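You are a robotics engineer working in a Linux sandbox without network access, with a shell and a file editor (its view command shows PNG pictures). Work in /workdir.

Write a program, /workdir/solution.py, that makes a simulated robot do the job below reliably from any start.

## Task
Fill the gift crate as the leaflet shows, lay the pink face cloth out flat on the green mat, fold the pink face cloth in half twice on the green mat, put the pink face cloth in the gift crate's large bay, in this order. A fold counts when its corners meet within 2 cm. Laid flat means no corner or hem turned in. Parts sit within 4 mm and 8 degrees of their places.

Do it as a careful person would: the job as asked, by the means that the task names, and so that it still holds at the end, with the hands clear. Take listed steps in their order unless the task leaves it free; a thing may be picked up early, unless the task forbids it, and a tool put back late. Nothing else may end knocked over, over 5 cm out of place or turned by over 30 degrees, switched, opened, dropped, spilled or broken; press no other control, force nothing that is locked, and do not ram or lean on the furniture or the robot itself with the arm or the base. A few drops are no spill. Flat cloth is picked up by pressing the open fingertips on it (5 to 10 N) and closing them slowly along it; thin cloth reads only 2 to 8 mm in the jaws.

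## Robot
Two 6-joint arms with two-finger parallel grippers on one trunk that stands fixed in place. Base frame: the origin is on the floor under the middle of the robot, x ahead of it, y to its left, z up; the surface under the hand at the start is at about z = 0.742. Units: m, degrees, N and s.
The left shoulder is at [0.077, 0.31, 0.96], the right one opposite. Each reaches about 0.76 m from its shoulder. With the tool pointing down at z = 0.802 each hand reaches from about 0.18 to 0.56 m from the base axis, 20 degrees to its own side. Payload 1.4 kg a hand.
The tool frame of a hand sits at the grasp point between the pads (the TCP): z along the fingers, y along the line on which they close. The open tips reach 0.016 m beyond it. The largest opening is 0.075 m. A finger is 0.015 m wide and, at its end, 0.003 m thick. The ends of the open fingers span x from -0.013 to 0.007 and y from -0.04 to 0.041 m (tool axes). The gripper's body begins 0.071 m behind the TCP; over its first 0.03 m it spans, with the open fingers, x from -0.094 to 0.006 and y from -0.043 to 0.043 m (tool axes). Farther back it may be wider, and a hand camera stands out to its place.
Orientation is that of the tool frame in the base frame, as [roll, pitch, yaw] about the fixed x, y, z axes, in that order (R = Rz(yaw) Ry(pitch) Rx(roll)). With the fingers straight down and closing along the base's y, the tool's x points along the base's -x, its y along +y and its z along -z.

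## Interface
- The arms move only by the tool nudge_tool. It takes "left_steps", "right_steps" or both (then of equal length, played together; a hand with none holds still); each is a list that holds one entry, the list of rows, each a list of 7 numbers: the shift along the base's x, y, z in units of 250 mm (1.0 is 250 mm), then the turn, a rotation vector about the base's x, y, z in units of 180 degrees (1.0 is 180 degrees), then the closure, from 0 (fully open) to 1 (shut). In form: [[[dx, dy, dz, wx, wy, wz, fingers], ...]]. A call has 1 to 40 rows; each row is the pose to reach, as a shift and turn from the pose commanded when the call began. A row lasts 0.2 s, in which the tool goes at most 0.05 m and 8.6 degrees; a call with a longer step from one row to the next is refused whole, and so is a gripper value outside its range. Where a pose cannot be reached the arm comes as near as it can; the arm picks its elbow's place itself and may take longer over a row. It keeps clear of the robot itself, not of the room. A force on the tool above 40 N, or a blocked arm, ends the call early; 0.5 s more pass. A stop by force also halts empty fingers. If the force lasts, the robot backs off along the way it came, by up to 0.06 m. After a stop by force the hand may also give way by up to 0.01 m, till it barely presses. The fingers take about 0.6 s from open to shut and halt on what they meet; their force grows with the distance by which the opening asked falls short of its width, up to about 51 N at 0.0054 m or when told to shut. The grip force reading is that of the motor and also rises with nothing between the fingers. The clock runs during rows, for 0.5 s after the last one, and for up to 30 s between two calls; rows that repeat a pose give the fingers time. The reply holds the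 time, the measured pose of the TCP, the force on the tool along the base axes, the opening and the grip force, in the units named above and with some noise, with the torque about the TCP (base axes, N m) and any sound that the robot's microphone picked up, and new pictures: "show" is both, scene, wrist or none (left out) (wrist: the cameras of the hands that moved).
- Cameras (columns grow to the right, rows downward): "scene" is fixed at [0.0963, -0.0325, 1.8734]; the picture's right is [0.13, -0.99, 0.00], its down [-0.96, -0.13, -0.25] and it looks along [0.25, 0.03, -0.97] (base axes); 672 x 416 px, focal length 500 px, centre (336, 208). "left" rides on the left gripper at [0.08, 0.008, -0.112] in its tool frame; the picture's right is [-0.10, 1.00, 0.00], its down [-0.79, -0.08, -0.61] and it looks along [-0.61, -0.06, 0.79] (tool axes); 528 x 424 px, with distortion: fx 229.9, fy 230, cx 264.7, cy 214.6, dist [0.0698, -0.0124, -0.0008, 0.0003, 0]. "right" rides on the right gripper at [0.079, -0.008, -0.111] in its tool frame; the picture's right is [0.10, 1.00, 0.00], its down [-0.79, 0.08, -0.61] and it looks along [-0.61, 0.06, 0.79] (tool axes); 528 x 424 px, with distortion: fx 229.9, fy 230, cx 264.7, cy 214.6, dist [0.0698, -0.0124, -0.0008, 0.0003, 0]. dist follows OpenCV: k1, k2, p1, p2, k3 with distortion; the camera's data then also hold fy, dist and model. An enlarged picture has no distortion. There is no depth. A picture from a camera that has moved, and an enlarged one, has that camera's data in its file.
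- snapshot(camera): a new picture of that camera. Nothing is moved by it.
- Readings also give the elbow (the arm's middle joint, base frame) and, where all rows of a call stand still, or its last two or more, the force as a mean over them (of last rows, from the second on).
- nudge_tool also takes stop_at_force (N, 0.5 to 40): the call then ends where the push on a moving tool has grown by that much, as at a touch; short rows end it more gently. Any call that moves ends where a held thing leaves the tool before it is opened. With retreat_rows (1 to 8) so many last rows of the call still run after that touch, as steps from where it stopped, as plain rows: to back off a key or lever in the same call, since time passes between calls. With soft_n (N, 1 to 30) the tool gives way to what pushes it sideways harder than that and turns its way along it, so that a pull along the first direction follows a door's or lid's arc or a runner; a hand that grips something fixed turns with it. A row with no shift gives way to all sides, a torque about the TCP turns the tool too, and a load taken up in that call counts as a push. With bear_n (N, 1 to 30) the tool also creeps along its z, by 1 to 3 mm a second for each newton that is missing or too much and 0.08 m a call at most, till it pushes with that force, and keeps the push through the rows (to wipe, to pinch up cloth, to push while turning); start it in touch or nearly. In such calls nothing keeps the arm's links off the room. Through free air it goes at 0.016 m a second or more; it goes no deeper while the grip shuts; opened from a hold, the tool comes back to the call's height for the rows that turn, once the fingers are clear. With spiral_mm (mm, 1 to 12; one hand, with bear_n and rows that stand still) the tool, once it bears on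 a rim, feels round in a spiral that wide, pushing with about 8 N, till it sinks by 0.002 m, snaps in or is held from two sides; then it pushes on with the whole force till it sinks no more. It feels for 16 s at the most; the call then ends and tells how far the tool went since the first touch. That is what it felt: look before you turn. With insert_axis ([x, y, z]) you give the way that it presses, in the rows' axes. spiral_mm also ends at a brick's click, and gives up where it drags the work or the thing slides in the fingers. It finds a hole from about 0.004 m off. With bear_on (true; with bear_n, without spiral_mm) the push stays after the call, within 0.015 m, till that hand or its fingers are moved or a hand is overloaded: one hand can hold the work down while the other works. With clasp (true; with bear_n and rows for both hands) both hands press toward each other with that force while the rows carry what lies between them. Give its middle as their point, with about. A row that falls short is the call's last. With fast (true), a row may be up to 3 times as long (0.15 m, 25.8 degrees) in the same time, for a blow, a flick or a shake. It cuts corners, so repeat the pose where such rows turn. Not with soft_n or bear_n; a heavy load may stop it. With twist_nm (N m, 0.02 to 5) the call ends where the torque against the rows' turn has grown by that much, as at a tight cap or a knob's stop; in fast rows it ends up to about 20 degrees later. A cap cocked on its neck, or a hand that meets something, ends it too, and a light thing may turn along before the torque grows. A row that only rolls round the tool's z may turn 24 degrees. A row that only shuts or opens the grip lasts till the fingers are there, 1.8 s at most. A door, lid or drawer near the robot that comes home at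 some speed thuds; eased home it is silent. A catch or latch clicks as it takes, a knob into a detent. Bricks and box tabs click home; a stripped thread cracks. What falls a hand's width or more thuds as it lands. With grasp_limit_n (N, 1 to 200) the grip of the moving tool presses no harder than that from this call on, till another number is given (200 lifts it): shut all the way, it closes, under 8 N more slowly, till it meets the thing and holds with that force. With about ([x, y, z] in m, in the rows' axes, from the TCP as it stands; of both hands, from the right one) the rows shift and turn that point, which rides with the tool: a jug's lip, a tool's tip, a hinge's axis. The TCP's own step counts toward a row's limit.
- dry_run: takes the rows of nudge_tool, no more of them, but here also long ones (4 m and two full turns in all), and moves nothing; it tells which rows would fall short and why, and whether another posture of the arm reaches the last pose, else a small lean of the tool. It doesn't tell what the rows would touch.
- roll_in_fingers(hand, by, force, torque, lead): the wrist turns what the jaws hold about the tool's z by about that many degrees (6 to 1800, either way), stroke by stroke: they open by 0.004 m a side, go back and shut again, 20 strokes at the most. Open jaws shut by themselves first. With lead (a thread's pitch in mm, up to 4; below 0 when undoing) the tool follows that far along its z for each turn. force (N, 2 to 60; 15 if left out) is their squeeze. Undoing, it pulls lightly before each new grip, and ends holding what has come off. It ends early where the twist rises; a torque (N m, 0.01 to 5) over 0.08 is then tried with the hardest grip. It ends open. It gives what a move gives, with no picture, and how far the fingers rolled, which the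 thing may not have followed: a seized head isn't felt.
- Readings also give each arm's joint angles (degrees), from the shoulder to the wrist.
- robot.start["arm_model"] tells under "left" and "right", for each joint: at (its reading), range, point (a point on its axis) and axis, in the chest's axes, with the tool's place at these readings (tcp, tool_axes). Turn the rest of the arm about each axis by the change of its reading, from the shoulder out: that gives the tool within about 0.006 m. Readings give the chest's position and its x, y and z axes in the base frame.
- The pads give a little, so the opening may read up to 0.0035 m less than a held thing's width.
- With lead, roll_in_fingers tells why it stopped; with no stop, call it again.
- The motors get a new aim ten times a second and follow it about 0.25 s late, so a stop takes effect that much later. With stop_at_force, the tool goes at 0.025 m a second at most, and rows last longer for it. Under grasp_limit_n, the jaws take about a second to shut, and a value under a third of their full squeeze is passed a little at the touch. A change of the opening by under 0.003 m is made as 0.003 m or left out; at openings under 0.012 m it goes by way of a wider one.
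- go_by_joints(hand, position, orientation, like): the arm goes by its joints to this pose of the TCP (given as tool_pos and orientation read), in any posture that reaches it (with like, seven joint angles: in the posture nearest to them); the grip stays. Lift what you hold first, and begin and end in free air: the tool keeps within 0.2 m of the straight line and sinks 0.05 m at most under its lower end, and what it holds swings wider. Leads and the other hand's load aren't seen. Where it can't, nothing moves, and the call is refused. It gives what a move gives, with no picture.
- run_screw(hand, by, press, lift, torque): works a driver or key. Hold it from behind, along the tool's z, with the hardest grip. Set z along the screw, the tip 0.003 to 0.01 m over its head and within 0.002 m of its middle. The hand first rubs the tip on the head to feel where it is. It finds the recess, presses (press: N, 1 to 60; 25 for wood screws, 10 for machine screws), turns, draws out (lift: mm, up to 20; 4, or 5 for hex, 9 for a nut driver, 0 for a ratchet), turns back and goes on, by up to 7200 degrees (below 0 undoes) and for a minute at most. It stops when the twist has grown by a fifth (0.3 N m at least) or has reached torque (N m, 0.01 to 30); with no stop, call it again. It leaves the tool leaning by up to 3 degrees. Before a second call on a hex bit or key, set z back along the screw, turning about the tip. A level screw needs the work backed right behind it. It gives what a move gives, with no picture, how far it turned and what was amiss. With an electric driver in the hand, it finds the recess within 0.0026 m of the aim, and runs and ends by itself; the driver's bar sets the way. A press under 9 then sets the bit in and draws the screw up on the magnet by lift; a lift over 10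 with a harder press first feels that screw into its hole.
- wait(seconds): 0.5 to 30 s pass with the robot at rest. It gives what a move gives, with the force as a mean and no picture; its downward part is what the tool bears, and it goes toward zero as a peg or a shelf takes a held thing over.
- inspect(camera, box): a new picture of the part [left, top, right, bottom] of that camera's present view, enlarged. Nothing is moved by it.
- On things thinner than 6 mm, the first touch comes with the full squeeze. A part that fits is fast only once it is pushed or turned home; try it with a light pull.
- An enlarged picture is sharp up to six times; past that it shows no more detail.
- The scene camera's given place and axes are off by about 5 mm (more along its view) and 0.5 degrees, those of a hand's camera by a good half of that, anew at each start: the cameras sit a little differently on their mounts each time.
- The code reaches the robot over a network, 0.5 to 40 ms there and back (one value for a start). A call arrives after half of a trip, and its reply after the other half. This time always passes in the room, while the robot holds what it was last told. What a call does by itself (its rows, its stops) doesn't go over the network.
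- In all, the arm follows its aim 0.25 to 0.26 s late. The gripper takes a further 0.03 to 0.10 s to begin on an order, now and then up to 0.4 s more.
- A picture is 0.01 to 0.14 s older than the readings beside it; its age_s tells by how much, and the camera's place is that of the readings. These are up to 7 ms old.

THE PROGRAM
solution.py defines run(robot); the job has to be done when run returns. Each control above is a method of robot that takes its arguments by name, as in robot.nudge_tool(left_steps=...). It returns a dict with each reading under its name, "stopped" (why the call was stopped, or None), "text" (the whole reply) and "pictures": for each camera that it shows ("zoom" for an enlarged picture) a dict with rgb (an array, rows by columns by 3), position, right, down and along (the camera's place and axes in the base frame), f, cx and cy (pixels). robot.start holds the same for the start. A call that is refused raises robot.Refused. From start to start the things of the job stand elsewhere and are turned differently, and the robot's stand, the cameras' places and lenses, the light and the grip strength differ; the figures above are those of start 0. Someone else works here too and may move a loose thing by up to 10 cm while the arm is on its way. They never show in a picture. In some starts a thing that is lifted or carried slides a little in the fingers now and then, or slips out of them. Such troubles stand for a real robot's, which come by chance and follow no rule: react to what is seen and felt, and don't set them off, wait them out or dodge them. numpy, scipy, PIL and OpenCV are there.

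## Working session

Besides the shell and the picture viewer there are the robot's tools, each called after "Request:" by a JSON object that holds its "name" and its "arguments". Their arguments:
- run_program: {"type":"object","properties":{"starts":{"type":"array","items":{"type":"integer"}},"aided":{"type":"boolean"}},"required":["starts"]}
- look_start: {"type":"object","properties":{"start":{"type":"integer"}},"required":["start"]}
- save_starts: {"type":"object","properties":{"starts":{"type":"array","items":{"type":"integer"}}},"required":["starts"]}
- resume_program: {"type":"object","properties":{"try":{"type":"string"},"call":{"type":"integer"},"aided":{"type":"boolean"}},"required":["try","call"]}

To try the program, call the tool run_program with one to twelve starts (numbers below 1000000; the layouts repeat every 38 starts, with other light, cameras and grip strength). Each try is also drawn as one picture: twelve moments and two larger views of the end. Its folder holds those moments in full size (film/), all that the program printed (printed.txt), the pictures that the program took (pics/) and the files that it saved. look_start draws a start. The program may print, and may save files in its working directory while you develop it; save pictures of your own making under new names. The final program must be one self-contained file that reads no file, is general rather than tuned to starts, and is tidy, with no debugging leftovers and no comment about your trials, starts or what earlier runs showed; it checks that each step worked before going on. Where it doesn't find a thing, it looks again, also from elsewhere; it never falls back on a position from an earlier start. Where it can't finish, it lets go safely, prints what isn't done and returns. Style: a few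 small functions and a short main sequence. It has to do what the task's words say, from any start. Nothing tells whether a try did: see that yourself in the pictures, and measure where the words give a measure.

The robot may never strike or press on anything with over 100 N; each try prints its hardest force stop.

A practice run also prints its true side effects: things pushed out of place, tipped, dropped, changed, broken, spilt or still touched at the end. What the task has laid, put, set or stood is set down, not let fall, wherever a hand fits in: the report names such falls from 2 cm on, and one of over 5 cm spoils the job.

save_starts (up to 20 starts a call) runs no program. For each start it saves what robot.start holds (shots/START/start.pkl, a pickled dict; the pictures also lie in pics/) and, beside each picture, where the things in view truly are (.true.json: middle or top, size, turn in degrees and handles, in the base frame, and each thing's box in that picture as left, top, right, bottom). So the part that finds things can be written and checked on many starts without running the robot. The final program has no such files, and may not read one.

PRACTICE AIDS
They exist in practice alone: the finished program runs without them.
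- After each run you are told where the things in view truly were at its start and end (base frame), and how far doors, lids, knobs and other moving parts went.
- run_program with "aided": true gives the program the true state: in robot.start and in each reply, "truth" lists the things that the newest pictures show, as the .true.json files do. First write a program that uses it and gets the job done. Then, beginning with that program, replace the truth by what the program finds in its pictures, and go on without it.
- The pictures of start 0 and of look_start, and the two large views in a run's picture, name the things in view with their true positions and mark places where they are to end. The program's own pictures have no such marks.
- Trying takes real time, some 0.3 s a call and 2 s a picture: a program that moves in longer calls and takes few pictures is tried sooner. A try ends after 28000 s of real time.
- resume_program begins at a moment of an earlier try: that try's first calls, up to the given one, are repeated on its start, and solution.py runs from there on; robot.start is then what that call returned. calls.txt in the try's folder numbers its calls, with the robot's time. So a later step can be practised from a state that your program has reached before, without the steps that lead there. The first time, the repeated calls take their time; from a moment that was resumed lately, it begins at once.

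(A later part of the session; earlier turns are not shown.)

```bash
cd /workdir; cat src/d_rig.py
```

```text
# ---------------------------------------------------------------- moving and looking

SAFE_Z = 0.835  # above everything that stands on the table within reach


@dataclass
class Goal:
    """A pose of a tool and an opening of its fingers; what is left out stays as it is."""
    position: np.ndarray = None
    turn: np.ndarray = None
    opening: float = None


def lowest(position, turn):
    """Height of the lowest point of a hand."""
    points, radii = hand_points(position, turn)
    return (points[:, 2] - radii).min()


def off_stand(position, turn, opening=OPEN):
    """How far a hand at this read pose keeps from the plate that the arms stand on."""
    points, radii = hand_points(position, turn, opening)
    beyond = np.stack([points[:, 0] - 0.162, abs(points[:, 1]) - 0.45, points[:, 2] - 0.855], 1)
    return (length(np.maximum(beyond, 0)) + np.minimum(beyond.max(1), 0) - radii).min()


def in_steps(paths, shift_limit, turn_limit):
    """Paths of poses and openings, by hand, cut into steps that are no longer than this and keep time."""
    rows = {arm: path[:1] for arm, path in paths.items()}
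    for stops in list(zip(*paths.values()))[1:]:
        legs = {arm: (rows[arm][-1], stop[0] - rows[arm][-1][0], rotvec(stop[1] @ rows[arm][-1][1].T), stop[2])
                for arm, stop in zip(paths, stops)}
        count = int(np.ceil(max(max(length(shift) / shift_limit, length(turn) / turn_limit, 1e-3)
                                for _, shift, turn, _ in legs.values())))
        for arm, ((position, axes, opening), shift, turn, wanted) in legs.items():
            rows[arm] += [(position + t * shift, rot(t * turn) @ axes, opening + t * (wanted - opening))
                          for t in np.arange(1, count + 1) / count]
    return rows


def mat_edge(inside, outside):
    return is_green(inside) * is_table(outside)


def finger_edge(inside, _outside):
    return ramp(length(inside[..., :2] - [-0.03, 0.1]), 0.25, 0.15) * ramp(inside[..., 2], -0.4, -0.7)


class Rig:
    """The robot, moved and seen in true coordinates."""

    def __init__(self, robot):
        self.robot = robot
        self.left, self.right = self.arms = [Arm(name, robot.start) for name in ("left", "right")]
        self.frames = {name: [0, 0, *picture["rgb"].shape[1::-1]] for name, picture in robot.start["pictures"].items()}
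        self.whites, self.wide = {}, {}
        self.calibration = Calibration()
        self.mat, self.mat_yaw = None, 0.0

    def other(self, arm):
        return self.right if arm is self.left else self.left

    def call(self, control, **arguments):
        reply = getattr(self.robot, control)(**arguments)
        for arm in self.arms:
            arm.read(reply)
        return reply

    def corrected(self, arm, position, turn, joints):
        twist = self.calibration.twist(Stance.of(arm.name, position, arm, joints))
        true_turn = rot(twist[3:]) @ turn
        return position + twist[:3] + true_turn @ arm.finger_offset, true_turn

    def pose(self, arm):
        """The true position and axes of a tool."""
        return self.corrected(arm, arm.position, arm.turn, arm.joints)

    def reading(self, arm, position, turn):
        """The pose that is read when the tool truly has this one."""
        read, read_turn = position, turn
        for _ in range(2):
            true, true_turn = self.corrected(arm, read, read_turn, arm.inverse(read, read_turn))
            read, read_turn = read + position - true, turn @ true_turn.T @ read_turn
        return read, read_turn

    def slack(self, arm, position, turn):
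        return arm.slack(*self.reading(arm, position, turn))

    def play(self, rows, **options):
        """Send rows of read poses and openings, by hand. Returns why the motion stopped early, or None."""
        origins = {arm: (arm.position, arm.turn) for arm in rows}
        for first in range(0, len(next(iter(rows.values()))), 40):
            steps = {}
            for arm, path in rows.items():
                (position, turn), part = origins[arm], path[first:first + 40]
                steps[arm.name + "_steps"] = [[[*((p - position) / 0.25).tolist(), *(rotvec(t @ turn.T) / np.pi).tolist(),
                                                float(np.clip(1 - o / OPEN, 0, 1))] for p, t, o in part]]
                origins[arm], arm.opening = part[-1][:2], part[-1][2]
            stopped = self.call("nudge_tool", **steps, **options)["stopped"]
            if stopped:
                return stopped
        return None

    def through(self, paths, speed=0.2, rest=0, **options):
        """Move in straight lines through read poses and openings, all hands in step, at up to speed (m/s)."""
        rows = in_steps({arm: [(arm.position, arm.turn, arm.opening), *path] for arm, path in paths.items()},
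                        0.2 * speed, min(0.13, speed))
        rows = in_steps({arm: path[:1] + [(*arm.within_reach(p, t), o) for p, t, o in path[1:]]
                         for arm, path in rows.items()}, 0.048, 0.145)
        stopped = self.play({arm: path[1:] + path[-1:] * rest for arm, path in rows.items()}, **options)
        if not stopped and any(length(arm.position - path[-1][0]) > 0.025 for arm, path in rows.items()):
            return "the hand did not get there"
        return stopped

    def move(self, goals, speed=0.2, **options):
        """Move in straight lines through each hand's list of goals."""
        paths = {}
        for arm, wanted in goals.items():
            (position, turn), opening, paths[arm] = self.pose(arm), arm.opening, []
            for goal in wanted:
                position = position if goal.position is None else np.asarray(goal.position, float)
                turn = turn if goal.turn is None else goal.turn
                opening = opening if goal.opening is None else goal.opening
                paths[arm].append((*self.reading(arm, position, turn), opening))
        return self.through(paths, speed, **options)

    def go(self, arm, position=None, turn=None, opening=None, speed=0.2, **options):
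        return self.move({arm: [Goal(position, turn, opening)]}, speed, **options)

    def shift(self, arm, by, speed=0.1, **options):
        return self.through({arm: [(arm.position + by, arm.turn, arm.opening)]}, speed, **options)

    def settle(self, goals, within=0.0015, speed=0.1, **options):
        """Go to a pose with each hand, and again while friction leaves one short of it."""
        for _ in range(3):
            stopped = self.move({arm: [goal] for arm, goal in goals.items()}, speed, **options)
            if stopped or all(length(self.pose(arm)[0] - goal.position) < within for arm, goal in goals.items()):
                return stopped
        return None

    def fingers(self, arm, opening, rows=2, **options):
        steps = [(arm.position, arm.turn, arm.opening + (opening - arm.opening) * (i + 1) / rows) for i in range(rows)]
        return self.play({arm: steps + steps[-1:]}, **options)

    def off_leaflets(self, points):
        """How far these points keep from where leaflets may lean behind the mat."""
        return 0.195 + 0.35 * (points[..., 2] - TABLE_Z) - (points[..., :2] - self.mat) @ heading(self.mat_yaw)

    def in_the_clear(self, arm, position, turn, floor):
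        """A read pose raised above floor, and the same drawn back from the leaflets."""
        raised = position + UP * max(floor - lowest(position, turn), 0)
        for _ in range(15):
            raised = raised + UP * 0.01 * (off_stand(raised, turn) < 0.012)
        points, radii = hand_points(raised, turn)
        back = 0 if self.mat is None else max((radii - self.off_leaflets(points)).max(), 0)
        return raised, raised - back * at(heading(arm.outward(position)), 0)

    def travel(self, arm, position, turn, opening=None, floor=SAFE_Z, speed=0.22):
        """Go by the joints, with the hand above floor and clear of the leaflets between the two ends."""
        opening = arm.opening if opening is None else opening
        end = self.reading(arm, np.asarray(position, float), turn)
        out, back = self.in_the_clear(arm, arm.position, arm.turn, floor), self.in_the_clear(arm, *end, floor)
        first, last = arm.inverse(out[1], arm.turn), arm.inverse(back[1], end[1])
        path = [(p, arm.turn, arm.opening) for p in out]
        for t in np.linspace(0, 1, int(abs(last - first).max() / 14) + 2)[1:-1]:
            p, axes, _ = arm.forward(first + t * (last - first))
            path.append((self.in_the_clear(arm, p, axes, floor)[1], axes, opening))
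        path += [(p, end[1], opening) for p in (back[1], back[0], end[0])]
        before = [arm.position] + [p for p, _, _ in path]
        path = [stop for stop, p in zip(path[:-1], before) if length(stop[0] - p) > 0.003] + path[-1:]
        return self.through({arm: path}, speed)

    def park(self, arm):
        """Take a hand out of the other's way."""
        position, turn = arm.base + [0.17, arm.side * 0.24, 0.02], fingers_down(arm.side * 55)
        if length(arm.position - position) > 0.04:
            self.travel(arm, position, turn, OPEN, floor=0.9)

    def picture(self, camera, box):
        """A picture with the camera's pose as it is read."""
        data = self.robot.inspect(camera=camera, box=[int(round(b)) for b in box])["pictures"]["zoom"]
        view = View(data["rgb"].astype(np.float32), np.array(data["position"]),
                    np.stack([data["right"], data["down"], data["along"]], 1), data["f"],
                    np.array([data["cx"], data["cy"]]), hidden=np.zeros(data["rgb"].shape[:2], np.uint8))
        if box == self.frames[camera]:
            self.whites[camera] = table_white(view.rgb, self.whites.get(camera))
            self.wide[camera] = view.f, view.centre
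        view.white = self.whites[camera]
        return view

    def look(self, camera, at_points=None):
        """A view by a camera, the whole or enlarged on some points, with its pose refined on the mat's edges."""
        arm = next((arm for arm in self.arms if arm.name == camera), None)
        if arm is not None:
            self.call("wait", seconds=0.5)
        pivot = arm.position if arm else np.array([0.1, 0.0, 1.8])
        stance = Stance.of(camera, pivot, arm, arm.joints) if arm else Stance.of(camera, pivot)
        view = self.picture(camera, self.frames[camera] if at_points is None else self.box(camera, at_points))
        if arm is not None:
            view = self.without_hand(arm, view)
        if self.mat is not None:
            edges, twist = polyline(at(self.mat_corners(), MAT_Z), 70), self.calibration.twist(stance)
            fit = fit_outline(view.shifted(twist, pivot), lambda x: pixel_pairs(view.shifted(twist + x, pivot), edges),
                              self.calibration.doubt(stance), mat_edge)
            if fit.met.sum() >= 15 and fit.share > 0.25:
                self.calibration.learn(stance, fit.x, fit.information)
        return view.shifted(self.calibration.twist(stance), pivot)

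    def box(self, camera, points):
        """The part of a camera's picture in which these points lie."""
        arm = next((arm for arm in self.arms if arm.name == camera), None)
        if arm is None:
            position, axes = self.scene_pose
        else:
            position, turn = self.pose(arm)
            position = position + turn @ (arm.mount[0] - arm.finger_offset)
            axes = turn @ arm.mount[1]
        pixels = View(None, position, axes, *self.wide[camera]).project(points)
        size = np.array(self.frames[camera][2:])
        half = np.minimum((np.ptp(pixels, axis=0) / 2 + 6).clip(size / 12), size / 2)
        middle = np.clip((pixels.max(0) + pixels.min(0)) / 2, half, size - half)
        return [*(middle - half), *(middle + half)]

    def without_hand(self, arm, view):
        """Mask the hand in its own camera's picture, and measure where the open fingers are."""
        if len(arm.finger_fits) < 5 and arm.gap > OPEN - 0.001:
            one, two = both_fingers(FINGER_EDGE, OPEN)
            edges = np.r_[polyline(one, 7, False), polyline(two[::-1], 7, False)]
            fit = fit_outline(view, lambda x: pixel_pairs(view, placed(edges, arm.position + arm.turn @ x, arm.turn)),
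                              np.eye(3) * 0.003 ** 2, finger_edge)
            if fit.met.sum() > 0.6 * len(edges):
                arm.finger_fits.append((fit.x, fit.information))
        pieces = (*both_fingers(np.r_[FINGER_EDGE, FINGER_BASE], arm.gap), PALM)
        return view.without([arm.position + (piece + arm.finger_offset) @ arm.turn.T for piece in pieces])

    def mat_corners(self):
        return rectangle(MAT_SIZE, self.mat, self.mat_yaw)

    def off_mat(self, points):
        """How far these points lie outside the mat."""
        return (abs((points[..., :2] - self.mat) @ spin(self.mat_yaw)[:2, :2]) - MAT_SIZE / 2).max(-1)

    def on_mat(self, x, y):
        """A place given from the mat's middle along its sides."""
        return self.mat + spin(self.mat_yaw)[:2, :2] @ [x, y]


def grid(centre, half, step):
    """Points of a level square grid: rows go along y and columns along x."""
    ticks = np.arange(-half, half + step / 2, step)
    return np.stack(np.meshgrid(ticks, ticks), -1) + centre[:2]


def from_above(view, points, z):
    """The tints that a view shows at points of a level plane, and whether it shows them."""
    pixels = view.project(at(points, z))
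    return view.tint(view.sample(view.rgb, pixels)), view.shows(pixels)


def best_match(evidence, points, size, yaws, border=0.0, is_round=False):
    """Where a rectangle or a disc best covers the evidence on a grid, with none in its border: score, place, yaw."""
    step, found = points[0, 1, 0] - points[0, 0, 0], []
    around = grid(np.zeros(2), step * np.ceil((length(size) / 2 + border) / step), step)
    for yaw in yaws:
        beyond = length(around) - size[0] / 2 if is_round else (abs(around @ spin(yaw)[:2, :2]) - np.divide(size, 2)).max(-1)
        inside, outside = ramp(beyond, step / 2, -step / 2), (beyond > border / 3) & (beyond < border)
        kernel = np.float32(inside / inside.sum() - outside / max(outside.sum(), 1))
        score = cv2.GaussianBlur(cv2.filter2D(np.float32(evidence), -1, kernel), (0, 0), 0.7)
        found.append((score.max() - 1e-5 * abs(yaw), np.unravel_index(score.argmax(), score.shape), yaw))
    score, cell, yaw = max(found)
    return score, points[cell], yaw


def find_mat(rig):
    """Find the green mat, by the fixed camera and the hands' cameras."""
    points = grid(np.array([0.45, 0.0]), 0.7, 0.005)
    for attempt in range(3):
        evidence = 0
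        for camera, trust in (("scene", 1.0), ("left", 0.2), ("right", 0.2)):
            view = rig.look(camera)
            colours, seen = from_above(view, points, MAT_Z)
            evidence += trust * seen * (is_green(colours) - is_table(colours))
            if camera == "scene":
                rig.scene_pose = view.position, view.axes
        score, place, yaw = best_match(evidence, points, MAT_SIZE, np.arange(-30, 30.1, 1.5))
        if score > (0.45 if attempt == 0 else 0.2):
            rig.mat, rig.mat_yaw = place, yaw
            return
        for arm in rig.arms:
            rig.travel(arm, arm.base + [0.22, arm.side * (0.2 - 0.3 * attempt), 0.03],
                       fingers_down(arm.side * 15 * (1 - 3 * attempt)))
    raise Trouble("the green mat was not found")


def clear_of_room(rig, position, turn):
    """Whether a hand keeps above the things on the table, and off the robot's stand and the leaflets."""
    points, radii = hand_points(position, turn)
    return (lowest(position, turn) > SAFE_Z and off_stand(position, turn) > 0.025 and points[:, 0].min() > 0.1
            and (rig.off_leaflets(points) > radii).all())


def viewpoints(rig, arm, points, distances=(0.26, 0.32, 0.38, 0.44, 0.5, 0.56), along=-UP):
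    """Poses from which a hand's camera shows these points past its fingers, best first, each with its yaw."""
    middle, found = points.mean(0), []
    for yaw, lean, distance in itertools.product(arm.outward(middle) + np.arange(-105, 106, 15), (-12, 0, 12, 24, 36), distances):
        turn = fingers_down(yaw, lean)
        axes = turn @ arm.mount[1]
        sight = axes @ unit(np.array([0, -0.46, 1]))
        eye = middle - distance * sight
        position = eye - turn @ arm.mount[0]
        if arm.slack(position, turn) < 7 or not clear_of_room(rig, position, turn):
            continue
        local = (points - eye) @ axes
        u, v = local[:, :2].T / local[:, 2]
        margin = np.minimum(np.minimum(1.05 - abs(u), v + 0.88), np.clip(0.8 * (abs(u) - 0.35), 0, 0.5) - 0.12 - v)
        over_stand = points[:, 0] + (eye[0] - points[:, 0]) * (0.89 - points[:, 2]) / (eye[2] - points[:, 2]) - 0.17
        missed = np.minimum(np.minimum(margin, 3 * over_stand), 0).mean()
        effort = abs(arm.inverse(position, turn) - arm.joints).max() / 400
        found.append((30 * missed - distance + sight @ along - effort, yaw, position, turn))
    return [pose[1:] for pose in sorted(found, key=lambda pose: -pose[0])]


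def tour(rig, arm, points, count, apart=40, **options):
    """Take a hand's camera to places, some degrees apart, from which it sees these points."""
    used = []
    for yaw, position, turn in viewpoints(rig, arm, points, **options):
        if len(used) < count and all(abs(wrap(yaw - old)) >= apart for old in used):
            used.append(yaw)
            rig.travel(arm, position, turn)
            yield
```

Request:
{"name": "run_program", "arguments": {"starts": [5,1,23,9,14,33,13,17], "aided": true}}

```text
start 5: the program crashed; ended at 142 s after 77 calls; force stops 0; side effects: face cloth is still touched; picture: runs/037_start5/film.png
truly, at the start (base frame, m): soap dish middle [0.307, 0.153, 0.753], turned -20.0 degrees; round soap middle [0.422, 0.217, 0.752], turned 49.0 degrees; bath oil vial middle [0.338, 0.242, 0.776], turned 86.0 degrees; salt jar middle [0.566, 0.221, 0.773], turned 124.0 degrees; pink face cloth middle [0.436, -0.08, 0.763], its own corners [[0.425, -0.007, 0.746], [0.382, -0.103, 0.745], [0.491, -0.207, 0.745], [0.482, 0.011, 0.747]], 34% lying open; green mat top [0.433, -0.075, 0.742], turned 90.0 degrees; gift crate's large bay top [0.452, -0.4, 0.745], turned 90.0 degrees; green cap middle [0.311, 0.309, 0.753], turned -90.0 degrees; yellow cap middle [0.353, 0.309, 0.753], turned -90.0 degrees; pink cap middle [0.394, 0.309, 0.753], turned -90.0 degrees; pink cap middle [0.311, 0.35, 0.753], turned -90.0 degrees; yellow cap middle [0.353, 0.35, 0.753], turned -90.0 degrees; green cap middle [0.394, 0.35, 0.753], turned -90.0 degrees; cap tray middle [0.353, 0.35, 0.744], turned -90.0 degrees; yellow cap middle [0.311, 0.392, 0.753], turned -90.0 degrees; green cap middle [0.353, 0.392, 0.753], turned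 -90.0 degrees
truly, at the end (base frame, m): soap dish middle [0.307, 0.153, 0.753], turned -20.0 degrees; round soap middle [0.422, 0.217, 0.752], turned 49.0 degrees; bath oil vial middle [0.338, 0.242, 0.776], turned 86.0 degrees; salt jar middle [0.566, 0.221, 0.773], turned 124.0 degrees; pink face cloth middle [0.34, -0.037, 0.75], its own corners [[0.281, 0.104, 0.745], [0.268, -0.162, 0.745], [0.308, -0.162, 0.762], [0.313, 0.081, 0.766]], 51% lying open; green mat top [0.433, -0.075, 0.742], turned 90.0 degrees; gift crate's large bay top [0.452, -0.4, 0.745], turned 90.0 degrees; green cap middle [0.311, 0.309, 0.753], turned -90.0 degrees; yellow cap middle [0.353, 0.309, 0.753], turned -90.0 degrees; pink cap middle [0.394, 0.309, 0.753], turned -90.0 degrees; gift crate middle [0.408, -0.4, 0.756], turned -90.0 degrees; pink cap middle [0.311, 0.35, 0.753], turned -90.0 degrees; yellow cap middle [0.353, 0.35, 0.753], turned -90.0 degrees; cap tray middle [0.353, 0.35, 0.744], turned -90.0 degrees; green cap middle [0.394, 0.35, 0.753], turned -90.0 degrees; yellow cap middle [0.311, 0.392, 0.753], turned -90.0 degrees
truly, parts that move: brown soap box left front ear turns from 90 (shut) to 0 (open) degrees: 0 at the start, 0 to 0 on the way, 0 at the end; brown soap box left side turns from 90 (shut) to 0 (open) degrees: 0 at the start, 0 to 0 on the way, 0 at the end; brown soap box inner wall turns from 90 (shut) to 0 (open) degrees: 0 at the start, 0 to 0 on the way, 0 at the end; brown soap box front wall turns from 90 (shut) to 0 (open) degrees: -0 at the start, -0 to -0 on the way, -0 at the end; brown soap box left back ear turns from 90 (shut) to 0 (open) degrees: 0 at the start, 0 to 0 on the way, 0 at the end
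Traceback (most recent call last):
  File "solution.py", line 1882, in run
    if not fold_toward_robot(bench,cloth): return
           ~~~~~~~~~~~~~~~~~^^^^^^^^^^^^^
  File "solution.py", line 1736, in fold_toward_robot
    return turn_over(bench, cloth, pinches, 0.04, 1, far, near + 0.007 * heading(yaw - 90), dict(zip(rig.arms, corners[[3, 0]])), 0.004)
  File "solution.py", line 1725, in turn_over
    release(rig, pinches, 0.05, -back, 0.03)
    ~~~~~~~^^^^^^^^^^^^^^^^^^^^^^^^^^^^^^^^^
  File "solution.py", line 1653, in release
    rig.play({arm: finger_rows(arm, ahead, opening, 10, roll_of(rig.pose(arm)[1])) for arm in arms})
    ~~~~~~~~^^^^^^^^^^^^^^^^^^^^^^^^^^^^^^^^^^^^^^^^^^^^^^^^^^^^^^^^^^^^^^^^^^^^^^^^^^^^^^^^^^^^^^^^
  File "solution.py", line 587, in play
    stopped = self.call("nudge_tool", **steps, **options)["stopped"]
              ~~~~~~~~~^^^^^^^^^^^^^^^^^^^^^^^^^^^^^^^^^^
  File "solution.py", line 552, in call
    reply = getattr(self.robot, control)(**arguments)
  File "solution.py", line 1791, in f
    s.n+=1; r=getattr(s.r,k)(**kw); s.last=r; s.note(r); s.odd(k,r); s.clock=r.get('clock',s.clock); return r
              ~~~~~~~~~~~~~~^^^^^^
Refused: give rows for one hand, or as many for the one as for the other

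start 1: the program crashed; ended at 293 s after 141 calls; force stops 0; side effects: face cloth is still touched; picture: runs/037_start1/film.png
truly, at the start (base frame, m): soap dish middle [0.284, 0.406, 0.751], turned 164.0 degrees; round soap middle [0.631, 0.337, 0.752], turned 53.0 degrees; bath oil vial middle [0.45, 0.37, 0.776], turned 106.0 degrees; salt jar middle [0.522, 0.416, 0.773], turned -43.0 degrees; pink face cloth middle [0.4, 0.176, 0.764], its own corners [[0.397, 0.252, 0.748], [0.355, 0.16, 0.745], [0.445, 0.049, 0.745], [0.462, 0.257, 0.747]], 32% lying open; green mat top [0.383, 0.125, 0.742], turned 90.0 degrees; gift crate's large bay top [0.402, -0.2, 0.745], turned 90.0 degrees; pink cap middle [0.344, 0.509, 0.753], turned -90.0 degrees; yellow cap middle [0.303, 0.509, 0.753], turned -90.0 degrees; green cap middle [0.262, 0.509, 0.753], turned -90.0 degrees; gift crate middle [0.358, -0.2, 0.756], turned -90.0 degrees; display sign middle [0.458, 0.55, 0.78], turned -90.0 degrees; green cap middle [0.344, 0.55, 0.753], turned -90.0 degrees; yellow cap middle [0.303, 0.55, 0.753], turned -90.0 degrees; cap tray middle [0.303, 0.55, 0.744], turned -90.0 degrees; pink cap middle [0.262, 0.55, 0.753], turned -90.0 degrees
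truly, at the end (base frame, m): soap dish middle [0.284, 0.406, 0.751], turned 164.0 degrees; round soap middle [0.631, 0.337, 0.752], turned 53.0 degrees; bath oil vial middle [0.45, 0.37, 0.776], turned 106.0 degrees; salt jar middle [0.522, 0.416, 0.773], turned -43.0 degrees; pink face cloth middle [0.343, 0.099, 0.75], its own corners [[0.277, -0.037, 0.745], [0.321, -0.027, 0.766], [0.299, 0.213, 0.765], [0.273, 0.228, 0.751]], 52% lying open; green mat top [0.383, 0.125, 0.742], turned 90.0 degrees; gift crate's large bay top [0.402, -0.2, 0.745], turned 90.0 degrees; gift crate middle [0.358, -0.2, 0.756], turned -90.0 degrees; yellow cap middle [0.303, 0.509, 0.753], turned -90.0 degrees; green cap middle [0.262, 0.509, 0.753], turned -90.0 degrees; pink cap middle [0.344, 0.509, 0.753], turned -90.0 degrees; yellow cap middle [0.303, 0.55, 0.753], turned -90.0 degrees; cap tray middle [0.303, 0.55, 0.744], turned -90.0 degrees; pink cap middle [0.262, 0.55, 0.753], turned -90.0 degrees; green cap middle [0.344, 0.55, 0.753], turned -90.0 degrees; display sign middle [0.458, 0.55, 0.78], turned -90.0 degrees
truly, parts that move: brown soap box inner wall turns from 90 (shut) to 0 (open) degrees: 0 at the start, 0 to 0 on the way, 0 at the end; brown soap box left side turns from 90 (shut) to 0 (open) degrees: 0 at the start, 0 to 0 on the way, 0 at the end; brown soap box right side turns from 90 (shut) to 0 (open) degrees: 0 at the start, 0 to 0 on the way, 0 at the end; brown soap box left back ear turns from 90 (shut) to 0 (open) degrees: 0 at the start, 0 to 0 on the way, 0 at the end; brown soap box back wall turns from 90 (shut) to 0 (open) degrees: -0 at the start, -0 to -0 on the way, -0 at the end; brown soap box left lid wing turns from 90 (shut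) to 0 (open) degrees: 0 at the start, 0 to 0 on the way, 0 at the end; brown soap box lid turns from 90 (shut) to 0 (open) degrees: 0 at the start, 0 to 0 on the way, 0 at the end; brown soap box right back ear turns from 90 (shut) to 0 (open) degrees: 0 at the start, 0 to 0 on the way, 0 at the end
Traceback (most recent call last):
  File "solution.py", line 1882, in run
    if not fold_toward_robot(bench,cloth): return
           ~~~~~~~~~~~~~~~~~^^^^^^^^^^^^^
  File "solution.py", line 1736, in fold_toward_robot
    return turn_over(bench, cloth, pinches, 0.04, 1, far, near + 0.007 * heading(yaw - 90), dict(zip(rig.arms, corners[[3, 0]])), 0.004)
  File "solution.py", line 1725, in turn_over
    release(rig, pinches, 0.05, -back, 0.03)
    ~~~~~~~^^^^^^^^^^^^^^^^^^^^^^^^^^^^^^^^^
  File "solution.py", line 1653, in release
    rig.play({arm: finger_rows(arm, ahead, opening, 10, roll_of(rig.pose(arm)[1])) for arm in arms})
    ~~~~~~~~^^^^^^^^^^^^^^^^^^^^^^^^^^^^^^^^^^^^^^^^^^^^^^^^^^^^^^^^^^^^^^^^^^^^^^^^^^^^^^^^^^^^^^^^
  File "solution.py", line 587, in play
    stopped = self.call("nudge_tool", **steps, **options)["stopped"]
              ~~~~~~~~~^^^^^^^^^^^^^^^^^^^^^^^^^^^^^^^^^^
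  File "solution.py", line 552, in call
    reply = getattr(self.robot, control)(**arguments)
  File "solution.py", line 1791, in f
    s.n+=1; r=getattr(s.r,k)(**kw); s.last=r; s.note(r); s.odd(k,r); s.clock=r.get('clock',s.clock); return r
              ~~~~~~~~~~~~~~^^^^^^
Refused: give rows for one hand, or as many for the one as for the other

start 23: the program ran to its end; ended at 336 s after 194 calls; force stops 0; side effects: none; picture: runs/037_start23/film.png
truly, at the start (base frame, m): soap dish middle [0.228, 0.139, 0.751], turned -101.0 degrees; round soap middle [0.514, 0.202, 0.752], turned 40.0 degrees; bath oil vial middle [0.424, 0.142, 0.776], turned 58.0 degrees; salt jar middle [0.566, 0.107, 0.773], turned 82.0 degrees; pink face cloth middle [0.359, -0.088, 0.761], its own corners [[0.335, -0.013, 0.751], [0.302, -0.114, 0.745], [0.419, -0.215, 0.745], [0.399, 0.002, 0.749]], 36% lying open; green mat top [0.333, -0.125, 0.742], turned 90.0 degrees; gift crate's large bay top [0.352, -0.45, 0.745], turned 90.0 degrees; pink cap middle [0.294, 0.341, 0.753], turned -90.0 degrees; green cap middle [0.253, 0.341, 0.753], turned -90.0 degrees; lip balm display middle [0.363, 0.5, 0.782], turned -90.0 degrees; yellow cap middle [0.212, 0.341, 0.753], turned -90.0 degrees; green cap middle [0.294, 0.3, 0.753], turned -90.0 degrees; yellow cap middle [0.253, 0.3, 0.753], turned -90.0 degrees; display sign middle [0.408, 0.3, 0.78], turned -90.0 degrees; pink cap middle [0.212, 0.3, 0.753], turned -90.0 degrees; cap tray middle [0.253, 0.3, 0.744], turned -90.0 degrees
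truly, at the end (base frame, m): soap dish middle [0.228, 0.139, 0.751], turned -101.0 degrees; round soap middle [0.514, 0.202, 0.752], turned 40.0 degrees; bath oil vial middle [0.424, 0.142, 0.776], turned 58.0 degrees; salt jar middle [0.566, 0.107, 0.773], turned 82.0 degrees; pink face cloth middle [0.353, -0.439, 0.761], its own corners [[0.296, -0.481, 0.779], [0.292, -0.496, 0.748], [0.292, -0.502, 0.757], [0.296, -0.499, 0.77]], 24% lying open; green mat top [0.333, -0.125, 0.742], turned 90.0 degrees; gift crate's large bay top [0.352, -0.45, 0.745], turned 90.0 degrees; gift crate middle [0.308, -0.45, 0.756], turned -90.0 degrees; lavender soap middle [0.268, -0.645, 0.752], turned -86.0 degrees; mint lip balm middle [0.272, 0.654, 0.776], turned -40.0 degrees; charcoal soap middle [0.378, -0.65, 0.752], turned -95.0 degrees; rose lip balm middle [0.318, 0.654, 0.776], turned -40.0 degrees; honey lip balm middle [0.272, 0.7, 0.776], turned -90.0 degrees; lip balm display middle [0.363, 0.5, 0.782], turned -90.0 degrees; honey lip balm middle [0.364, 0.654, 0.776], turned 10.0 degrees; filling block middle [0.318, 0.7, 0.75], turned -90.0 degrees
truly, parts that move: brown soap box left side turns from 90 (shut) to 0 (open) degrees: 0 at the start, 0 to 0 on the way, 0 at the end; brown soap box left front ear turns from 90 (shut) to 0 (open) degrees: 0 at the start, 0 to 0 on the way, 0 at the end; brown soap box left back ear turns from 90 (shut) to 0 (open) degrees: 0 at the start, 0 to 0 on the way, 0 at the end; brown soap box front wall turns from 90 (shut) to 0 (open) degrees: -0 at the start, -0 to -0 on the way, -0 at the end; brown soap box wall top turns from 90 (shut) to 0 (open) degrees: 0 at the start, 0 to 0 on the way, 0 at the end; brown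 soap box inner wall turns from 90 (shut) to 0 (open) degrees: 0 at the start, 0 to 0 on the way, 0 at the end

start 9: the program ran to its end; ended at 367 s after 200 calls; force stops 0; side effects: none; picture: runs/037_start9/film.png
truly, at the start (base frame, m): soap dish middle [0.24, 0.313, 0.751], turned -13.0 degrees; round soap middle [0.482, 0.246, 0.753], turned 59.0 degrees; bath oil vial middle [0.689, 0.262, 0.776], turned -5.0 degrees; salt jar middle [0.618, 0.141, 0.773], turned 86.0 degrees; pink face cloth middle [0.418, -0.018, 0.762], its own corners [[0.422, 0.049, 0.745], [0.362, -0.03, 0.745], [0.447, -0.151, 0.745], [0.501, 0.052, 0.746]], 34% lying open; green mat top [0.383, 0.025, 0.742], turned 90.0 degrees; gift crate's large bay top [0.402, -0.3, 0.745], turned 90.0 degrees; pink cap middle [0.344, 0.409, 0.753], turned -90.0 degrees; yellow cap middle [0.303, 0.409, 0.753], turned -90.0 degrees; green cap middle [0.262, 0.409, 0.753], turned -90.0 degrees; green cap middle [0.344, 0.45, 0.753], turned -90.0 degrees; yellow cap middle [0.303, 0.45, 0.753], turned -90.0 degrees; display sign middle [0.458, 0.45, 0.78], turned -90.0 degrees; cap tray middle [0.303, 0.45, 0.744], turned -90.0 degrees; gift crate middle [0.358, -0.3, 0.756], turned -90.0 degrees; sign rest middle [0.458, 0.45, 0.749], turned -90.0 degrees
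truly, at the end (base frame, m): soap dish middle [0.24, 0.313, 0.751], turned -13.0 degrees; round soap middle [0.482, 0.246, 0.753], turned 59.0 degrees; bath oil vial middle [0.689, 0.262, 0.776], turned -5.0 degrees; salt jar middle [0.618, 0.141, 0.773], turned 86.0 degrees; pink face cloth middle [0.403, -0.286, 0.762], its own corners [[0.349, -0.334, 0.778], [0.34, -0.343, 0.748], [0.348, -0.353, 0.753], [0.346, -0.343, 0.771]], 25% lying open; green mat top [0.383, 0.025, 0.742], turned 90.0 degrees; gift crate's large bay top [0.402, -0.3, 0.745], turned 90.0 degrees; gift crate middle [0.358, -0.3, 0.756], turned -90.0 degrees; lavender soap middle [0.318, -0.495, 0.752], turned -86.0 degrees; yellow cap middle [0.262, 0.491, 0.753], turned -90.0 degrees; green cap middle [0.303, 0.491, 0.753], turned -90.0 degrees; pink cap middle [0.262, 0.45, 0.753], turned -90.0 degrees; charcoal soap middle [0.428, -0.5, 0.752], turned -95.0 degrees; yellow cap middle [0.303, 0.45, 0.753], turned -90.0 degrees; pink cap middle [0.344, 0.491, 0.753], turned -90.0 degrees; green cap middle [0.262, 0.409, 0.753], turned -90.0 degrees
truly, parts that move: brown soap box left side turns from 90 (shut) to 0 (open) degrees: 0 at the start, 0 to 0 on the way, 0 at the end; brown soap box left back ear turns from 90 (shut) to 0 (open) degrees: 0 at the start, 0 to 0 on the way, 0 at the end; brown soap box back wall turns from 90 (shut) to 0 (open) degrees: -0 at the start, -0 to -0 on the way, -0 at the end; brown soap box left lid wing turns from 90 (shut) to 0 (open) degrees: 0 at the start, 0 to 0 on the way, 0 at the end; brown soap box right side turns from 90 (shut) to 0 (open) degrees: 0 at the start, 0 to 0 on the way, 0 at the end; brown soap box left front ear turns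 from 90 (shut) to 0 (open) degrees: 0 at the start, 0 to 0 on the way, 0 at the end; brown soap box inner wall turns from 90 (shut) to 0 (open) degrees: 0 at the start, 0 to 0 on the way, 0 at the end; brown soap box front wall turns from 90 (shut) to 0 (open) degrees: -0 at the start, -0 to -0 on the way, -0 at the end

start 14: the program crashed; ended at 140 s after 76 calls; force stops 0; side effects: face cloth is still touched; picture: runs/037_start14/film.png
truly, at the start (base frame, m): soap dish middle [0.356, 0.192, 0.753], turned -3.0 degrees; round soap middle [0.636, 0.268, 0.752], turned -169.0 degrees; bath oil vial middle [0.466, 0.24, 0.776], turned -80.0 degrees; salt jar middle [0.329, 0.283, 0.773], turned -90.0 degrees; pink face cloth middle [0.448, 0.005, 0.763], its own corners [[0.437, 0.08, 0.748], [0.395, -0.017, 0.745], [0.501, -0.124, 0.745], [0.498, 0.094, 0.747]], 34% lying open; green mat top [0.433, -0.025, 0.742], turned 90.0 degrees; gift crate's large bay top [0.452, -0.35, 0.745], turned 90.0 degrees; yellow cap middle [0.353, 0.359, 0.753], turned -90.0 degrees; pink cap middle [0.394, 0.359, 0.753], turned -90.0 degrees; green cap middle [0.312, 0.359, 0.753], turned -90.0 degrees; yellow cap middle [0.353, 0.4, 0.753], turned -90.0 degrees; green cap middle [0.394, 0.4, 0.753], turned -90.0 degrees; pink cap middle [0.312, 0.4, 0.753], turned -90.0 degrees; cap tray middle [0.353, 0.4, 0.744], turned -90.0 degrees; gift crate middle [0.408, -0.35, 0.756], turned -90.0 degrees; display sign middle [0.508, 0.4, 0.78], turned -90.0 degrees
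truly, at the end (base frame, m): soap dish middle [0.356, 0.192, 0.753], turned -3.0 degrees; round soap middle [0.636, 0.268, 0.752], turned -169.0 degrees; bath oil vial middle [0.466, 0.24, 0.776], turned -80.0 degrees; salt jar middle [0.329, 0.283, 0.773], turned -90.0 degrees; pink face cloth middle [0.344, -0.033, 0.75], its own corners [[0.276, 0.102, 0.745], [0.276, -0.162, 0.745], [0.317, -0.157, 0.766], [0.318, 0.091, 0.764]], 50% lying open; green mat top [0.433, -0.025, 0.742], turned 90.0 degrees; gift crate's large bay top [0.452, -0.35, 0.745], turned 90.0 degrees; gift crate middle [0.408, -0.35, 0.756], turned -90.0 degrees; green cap middle [0.312, 0.359, 0.753], turned -90.0 degrees; yellow cap middle [0.353, 0.359, 0.753], turned -90.0 degrees; pink cap middle [0.394, 0.359, 0.753], turned -90.0 degrees; pink cap middle [0.312, 0.4, 0.753], turned -90.0 degrees; yellow cap middle [0.353, 0.4, 0.753], turned -90.0 degrees; cap tray middle [0.353, 0.4, 0.744], turned -90.0 degrees; green cap middle [0.394, 0.4, 0.753], turned -90.0 degrees; yellow cap middle [0.312, 0.441, 0.753], turned -90.0 degrees
truly, parts that move: brown soap box left front ear turns from 90 (shut) to 0 (open) degrees: 0 at the start, 0 to 0 on the way, 0 at the end; brown soap box left side turns from 90 (shut) to 0 (open) degrees: 0 at the start, 0 to 0 on the way, 0 at the end; brown soap box inner wall turns from 90 (shut) to 0 (open) degrees: 0 at the start, 0 to 0 on the way, 0 at the end; brown soap box wall top turns from 90 (shut) to 0 (open) degrees: 0 at the start, 0 to 0 on the way, 0 at the end; brown soap box front wall turns from 90 (shut) to 0 (open) degrees: -0 at the start, -0 to -0 on the way, -0 at the end; brown soap box left back ear turns from 90 (shut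) to 0 (open) degrees: 0 at the start, 0 to 0 on the way, 0 at the end; brown soap box back wall turns from 90 (shut) to 0 (open) degrees: -0 at the start, -0 to -0 on the way, -0 at the end; brown soap box right side turns from 90 (shut) to 0 (open) degrees: 0 at the start, 0 to 0 on the way, 0 at the end
Traceback (most recent call last):
  File "solution.py", line 1882, in run
    if not fold_toward_robot(bench,cloth): return
           ~~~~~~~~~~~~~~~~~^^^^^^^^^^^^^
  File "solution.py", line 1736, in fold_toward_robot
    return turn_over(bench, cloth, pinches, 0.04, 1, far, near + 0.007 * heading(yaw - 90), dict(zip(rig.arms, corners[[3, 0]])), 0.004)
  File "solution.py", line 1725, in turn_over
    release(rig, pinches, 0.05, -back, 0.03)
    ~~~~~~~^^^^^^^^^^^^^^^^^^^^^^^^^^^^^^^^^
  File "solution.py", line 1653, in release
    rig.play({arm: finger_rows(arm, ahead, opening, 10, roll_of(rig.pose(arm)[1])) for arm in arms})
    ~~~~~~~~^^^^^^^^^^^^^^^^^^^^^^^^^^^^^^^^^^^^^^^^^^^^^^^^^^^^^^^^^^^^^^^^^^^^^^^^^^^^^^^^^^^^^^^^
  File "solution.py", line 587, in play
    stopped = self.call("nudge_tool", **steps, **options)["stopped"]
              ~~~~~~~~~^^^^^^^^^^^^^^^^^^^^^^^^^^^^^^^^^^
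  File "solution.py", line 552, in call
    reply = getattr(self.robot, control)(**arguments)
  File "solution.py", line 1791, in f
    s.n+=1; r=getattr(s.r,k)(**kw); s.last=r; s.note(r); s.odd(k,r); s.clock=r.get('clock',s.clock); return r
              ~~~~~~~~~~~~~~^^^^^^
Refused: give rows for one hand, or as many for the one as for the other

start 33: the program ran to its end; ended at 155 s after 77 calls; force stops 0; side effects: none; picture: runs/037_start33/film.png
truly, at the start (base frame, m): soap dish middle [0.242, -0.017, 0.751], turned 75.0 degrees; round soap middle [0.348, -0.019, 0.752], turned -78.0 degrees; bath oil vial middle [0.686, -0.092, 0.776], turned 169.0 degrees; salt jar middle [0.489, 0.018, 0.773], turned 175.0 degrees; pink face cloth middle [0.404, -0.218, 0.763], its own corners [[0.381, -0.143, 0.751], [0.354, -0.247, 0.745], [0.472, -0.34, 0.745], [0.444, -0.123, 0.747]], 34% lying open; green mat top [0.383, -0.275, 0.742], turned 90.0 degrees; gift crate's large bay top [0.402, -0.6, 0.745], turned 90.0 degrees; lip balm display middle [0.413, 0.35, 0.782], turned -90.0 degrees; mint lip balm middle [0.322, 0.504, 0.776], turned -40.0 degrees; rose lip balm middle [0.368, 0.504, 0.776], turned -40.0 degrees; green cap middle [0.303, 0.191, 0.753], turned -90.0 degrees; pink cap middle [0.344, 0.191, 0.753], turned -90.0 degrees; yellow cap middle [0.262, 0.191, 0.753], turned -90.0 degrees; honey lip balm middle [0.414, 0.504, 0.776], turned 10.0 degrees; honey lip balm middle [0.322, 0.55, 0.776], turned -90.0 degrees; yellow cap middle [0.303, 0.15, 0.753], turned -90.0 degrees
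truly, at the end (base frame, m): soap dish middle [0.242, -0.017, 0.751], turned 75.0 degrees; round soap middle [0.348, -0.019, 0.752], turned -78.0 degrees; bath oil vial middle [0.686, -0.092, 0.776], turned 169.0 degrees; salt jar middle [0.49, 0.02, 0.773], turned 175.0 degrees; pink face cloth middle [0.41, -0.216, 0.745], its own corners [[0.289, -0.071, 0.745], [0.271, -0.337, 0.745], [0.529, -0.352, 0.746], [0.548, -0.096, 0.751]], 99% lying open; green mat top [0.383, -0.275, 0.742], turned 90.0 degrees; gift crate's large bay top [0.402, -0.6, 0.745], turned 90.0 degrees; gift leaflet middle [0.716, -0.365, 0.873], turned -84.0 degrees; display sign middle [0.458, 0.15, 0.78], turned -90.0 degrees; sign rest middle [0.458, 0.15, 0.749], turned -90.0 degrees; pink cap middle [0.344, 0.109, 0.753], turned -90.0 degrees; yellow cap middle [0.303, 0.109, 0.753], turned -90.0 degrees; green cap middle [0.344, 0.15, 0.753], turned -90.0 degrees; green cap middle [0.262, 0.109, 0.753], turned -90.0 degrees; yellow cap middle [0.303, 0.15, 0.753], turned -90.0 degrees; gift crate middle [0.358, -0.6, 0.756], turned -90.0 degrees

start 13: the program crashed; ended at 152 s after 84 calls; force stops 0; side effects: face cloth is still touched; picture: runs/037_start13/film.png
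truly, at the start (base frame, m): soap dish middle [0.196, 0.313, 0.753], turned 130.0 degrees; round soap middle [0.33, 0.342, 0.752], turned 73.0 degrees; bath oil vial middle [0.426, 0.308, 0.776], turned 99.0 degrees; salt jar middle [0.512, 0.381, 0.773], turned 44.0 degrees; pink face cloth middle [0.343, 0.135, 0.763], its own corners [[0.346, 0.21, 0.751], [0.288, 0.128, 0.745], [0.366, 0.0, 0.745], [0.409, 0.211, 0.747]], 34% lying open; green mat top [0.333, 0.075, 0.742], turned 90.0 degrees; gift crate's large bay top [0.352, -0.25, 0.745], turned 90.0 degrees; pink cap middle [0.212, 0.5, 0.753], turned -90.0 degrees; yellow cap middle [0.212, 0.541, 0.753], turned -90.0 degrees; yellow cap middle [0.253, 0.5, 0.753], turned -90.0 degrees; green cap middle [0.253, 0.541, 0.753], turned -90.0 degrees; green cap middle [0.212, 0.459, 0.753], turned -90.0 degrees; yellow cap middle [0.253, 0.459, 0.753], turned -90.0 degrees; green cap middle [0.294, 0.5, 0.753], turned -90.0 degrees; pink cap middle [0.294, 0.541, 0.753], turned -90.0 degrees; cap tray middle [0.253, 0.5, 0.744], turned -90.0 degrees
truly, at the end (base frame, m): soap dish middle [0.196, 0.313, 0.753], turned 130.0 degrees; round soap middle [0.33, 0.342, 0.752], turned 73.0 degrees; bath oil vial middle [0.426, 0.308, 0.776], turned 99.0 degrees; salt jar middle [0.512, 0.381, 0.773], turned 44.0 degrees; pink face cloth middle [0.305, 0.075, 0.75], its own corners [[0.237, 0.214, 0.745], [0.238, -0.053, 0.745], [0.282, -0.048, 0.767], [0.269, 0.191, 0.771]], 51% lying open; green mat top [0.333, 0.075, 0.742], turned 90.0 degrees; gift crate's large bay top [0.352, -0.25, 0.745], turned 90.0 degrees; gift crate middle [0.308, -0.25, 0.756], turned -90.0 degrees; yellow cap middle [0.253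, 0.459, 0.753], turned -90.0 degrees; pink cap middle [0.294, 0.459, 0.753], turned -90.0 degrees; green cap middle [0.212, 0.459, 0.753], turned -90.0 degrees; yellow cap middle [0.253, 0.5, 0.753], turned -90.0 degrees; cap tray middle [0.253, 0.5, 0.744], turned -90.0 degrees; green cap middle [0.294, 0.5, 0.753], turned -90.0 degrees; pink cap middle [0.212, 0.5, 0.753], turned -90.0 degrees; display sign middle [0.408, 0.5, 0.78], turned -90.0 degrees
truly, parts that move: brown soap box left back ear turns from 90 (shut) to 0 (open) degrees: 0 at the start, 0 to 0 on the way, 0 at the end; brown soap box left front ear turns from 90 (shut) to 0 (open) degrees: 0 at the start, 0 to 0 on the way, 0 at the end; brown soap box left side turns from 90 (shut) to 0 (open) degrees: 0 at the start, 0 to 0 on the way, 0 at the end; brown soap box front wall turns from 90 (shut) to 0 (open) degrees: -0 at the start, -0 to -0 on the way, -0 at the end; brown soap box inner wall turns from 90 (shut) to 0 (open) degrees: 0 at the start, 0 to 0 on the way, 0 at the end; brown soap box back wall turns from 90 (shut) to 0 (open) degrees: -0 at the start, -0 to -0 on the way, -0 at the end; brown soap box left lid wing turns from 90 (shut) to 0 (open) degrees: 0 at the start, 0 to 0 on the way, 0 at the end; brown soap box lid turns from 90 (shut) to 0 (open) degrees: 0 at the start, 0 to 0 on the way, 0 at the end
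Traceback (most recent call last):
  File "solution.py", line 1882, in run
    if not fold_toward_robot(bench,cloth): return
           ~~~~~~~~~~~~~~~~~^^^^^^^^^^^^^
  File "solution.py", line 1736, in fold_toward_robot
    return turn_over(bench, cloth, pinches, 0.04, 1, far, near + 0.007 * heading(yaw - 90), dict(zip(rig.arms, corners[[3, 0]])), 0.004)
  File "solution.py", line 1725, in turn_over
    release(rig, pinches, 0.05, -back, 0.03)
    ~~~~~~~^^^^^^^^^^^^^^^^^^^^^^^^^^^^^^^^^
  File "solution.py", line 1653, in release
    rig.play({arm: finger_rows(arm, ahead, opening, 10, roll_of(rig.pose(arm)[1])) for arm in arms})
    ~~~~~~~~^^^^^^^^^^^^^^^^^^^^^^^^^^^^^^^^^^^^^^^^^^^^^^^^^^^^^^^^^^^^^^^^^^^^^^^^^^^^^^^^^^^^^^^^
  File "solution.py", line 587, in play
    stopped = self.call("nudge_tool", **steps, **options)["stopped"]
              ~~~~~~~~~^^^^^^^^^^^^^^^^^^^^^^^^^^^^^^^^^^
  File "solution.py", line 552, in call
    reply = getattr(self.robot, control)(**arguments)
  File "solution.py", line 1791, in f
    s.n+=1; r=getattr(s.r,k)(**kw); s.last=r; s.note(r); s.odd(k,r); s.clock=r.get('clock',s.clock); return r
              ~~~~~~~~~~~~~~^^^^^^
Refused: give rows for one hand, or as many for the one as for the other

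start 17: the program ran to its end; ended at 340 s after 193 calls; force stops 0; side effects: none; picture: runs/037_start17/film.png
truly, at the start (base frame, m): soap dish middle [0.352, 0.176, 0.751], turned 83.0 degrees; round soap middle [0.468, 0.21, 0.752], turned -113.0 degrees; bath oil vial middle [0.755, 0.208, 0.776], turned -47.0 degrees; salt jar middle [0.564, 0.199, 0.773], turned -94.0 degrees; pink face cloth middle [0.503, -0.048, 0.763], its own corners [[0.476, 0.022, 0.745], [0.451, -0.079, 0.745], [0.579, -0.167, 0.745], [0.528, 0.049, 0.746]], 35% lying open; green mat top [0.483, -0.075, 0.742], turned 90.0 degrees; gift crate's large bay top [0.502, -0.4, 0.745], turned 90.0 degrees; yellow cap middle [0.362, 0.391, 0.753], turned -90.0 degrees; pink cap middle [0.362, 0.35, 0.753], turned -90.0 degrees; green cap middle [0.403, 0.391, 0.753], turned -90.0 degrees; green cap middle [0.362, 0.309, 0.753], turned -90.0 degrees; yellow cap middle [0.403, 0.35, 0.753], turned -90.0 degrees; cap tray middle [0.403, 0.35, 0.744], turned -90.0 degrees; pink cap middle [0.444, 0.391, 0.753], turned -90.0 degrees; yellow cap middle [0.403, 0.309, 0.753], turned -90.0 degrees; gift crate middle [0.458, -0.4, 0.756], turned -90.0 degrees
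truly, at the end (base frame, m): soap dish middle [0.352, 0.176, 0.751], turned 83.0 degrees; round soap middle [0.468, 0.21, 0.752], turned -113.0 degrees; bath oil vial middle [0.755, 0.208, 0.776], turned -47.0 degrees; salt jar middle [0.564, 0.199, 0.773], turned -94.0 degrees; pink face cloth middle [0.502, -0.394, 0.762], its own corners [[0.431, -0.423, 0.777], [0.449, -0.456, 0.748], [0.442, -0.453, 0.761], [0.437, -0.443, 0.779]], 24% lying open; green mat top [0.483, -0.075, 0.742], turned 90.0 degrees; gift crate's large bay top [0.502, -0.4, 0.745], turned 90.0 degrees; gift crate middle [0.458, -0.4, 0.756], turned -90.0 degrees; lavender soap middle [0.418, -0.595, 0.752], turned -86.0 degrees; charcoal soap middle [0.528, -0.6, 0.752], turned -95.0 degrees; yellow cap middle [0.362, 0.391, 0.753], turned -90.0 degrees; brown soap box left side middle [0.466, -0.709, 0.741], turned to 0.0 degrees (shut 90.0, open 0.0); green cap middle [0.403, 0.391, 0.753], turned -90.0 degrees; mint lip balm middle [0.422, 0.704, 0.776], turned -40.0 degrees; pink cap middle [0.362, 0.35, 0.753], turned -90.0 degrees; brown soap box left back ear middle [0.559, -0.709, 0.741], turned to 0.0 degrees (shut 90.0, open 0.0)
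truly, parts that move: brown soap box left front ear turns from 90 (shut) to 0 (open) degrees: 0 at the start, 0 to 0 on the way, 0 at the end; brown soap box left side turns from 90 (shut) to 0 (open) degrees: 0 at the start, 0 to 0 on the way, 0 at the end; brown soap box inner wall turns from 90 (shut) to 0 (open) degrees: 0 at the start, 0 to 0 on the way, 0 at the end; brown soap box wall top turns from 90 (shut) to 0 (open) degrees: 0 at the start, 0 to 0 on the way, 0 at the end; brown soap box front wall turns from 90 (shut) to 0 (open) degrees: -0 at the start, -0 to -0 on the way, -0 at the end; brown soap box left back ear turns from 90 (shut) to 0 (open) degrees: 0 at the start, 0 to 0 on the way, 0 at the end
```

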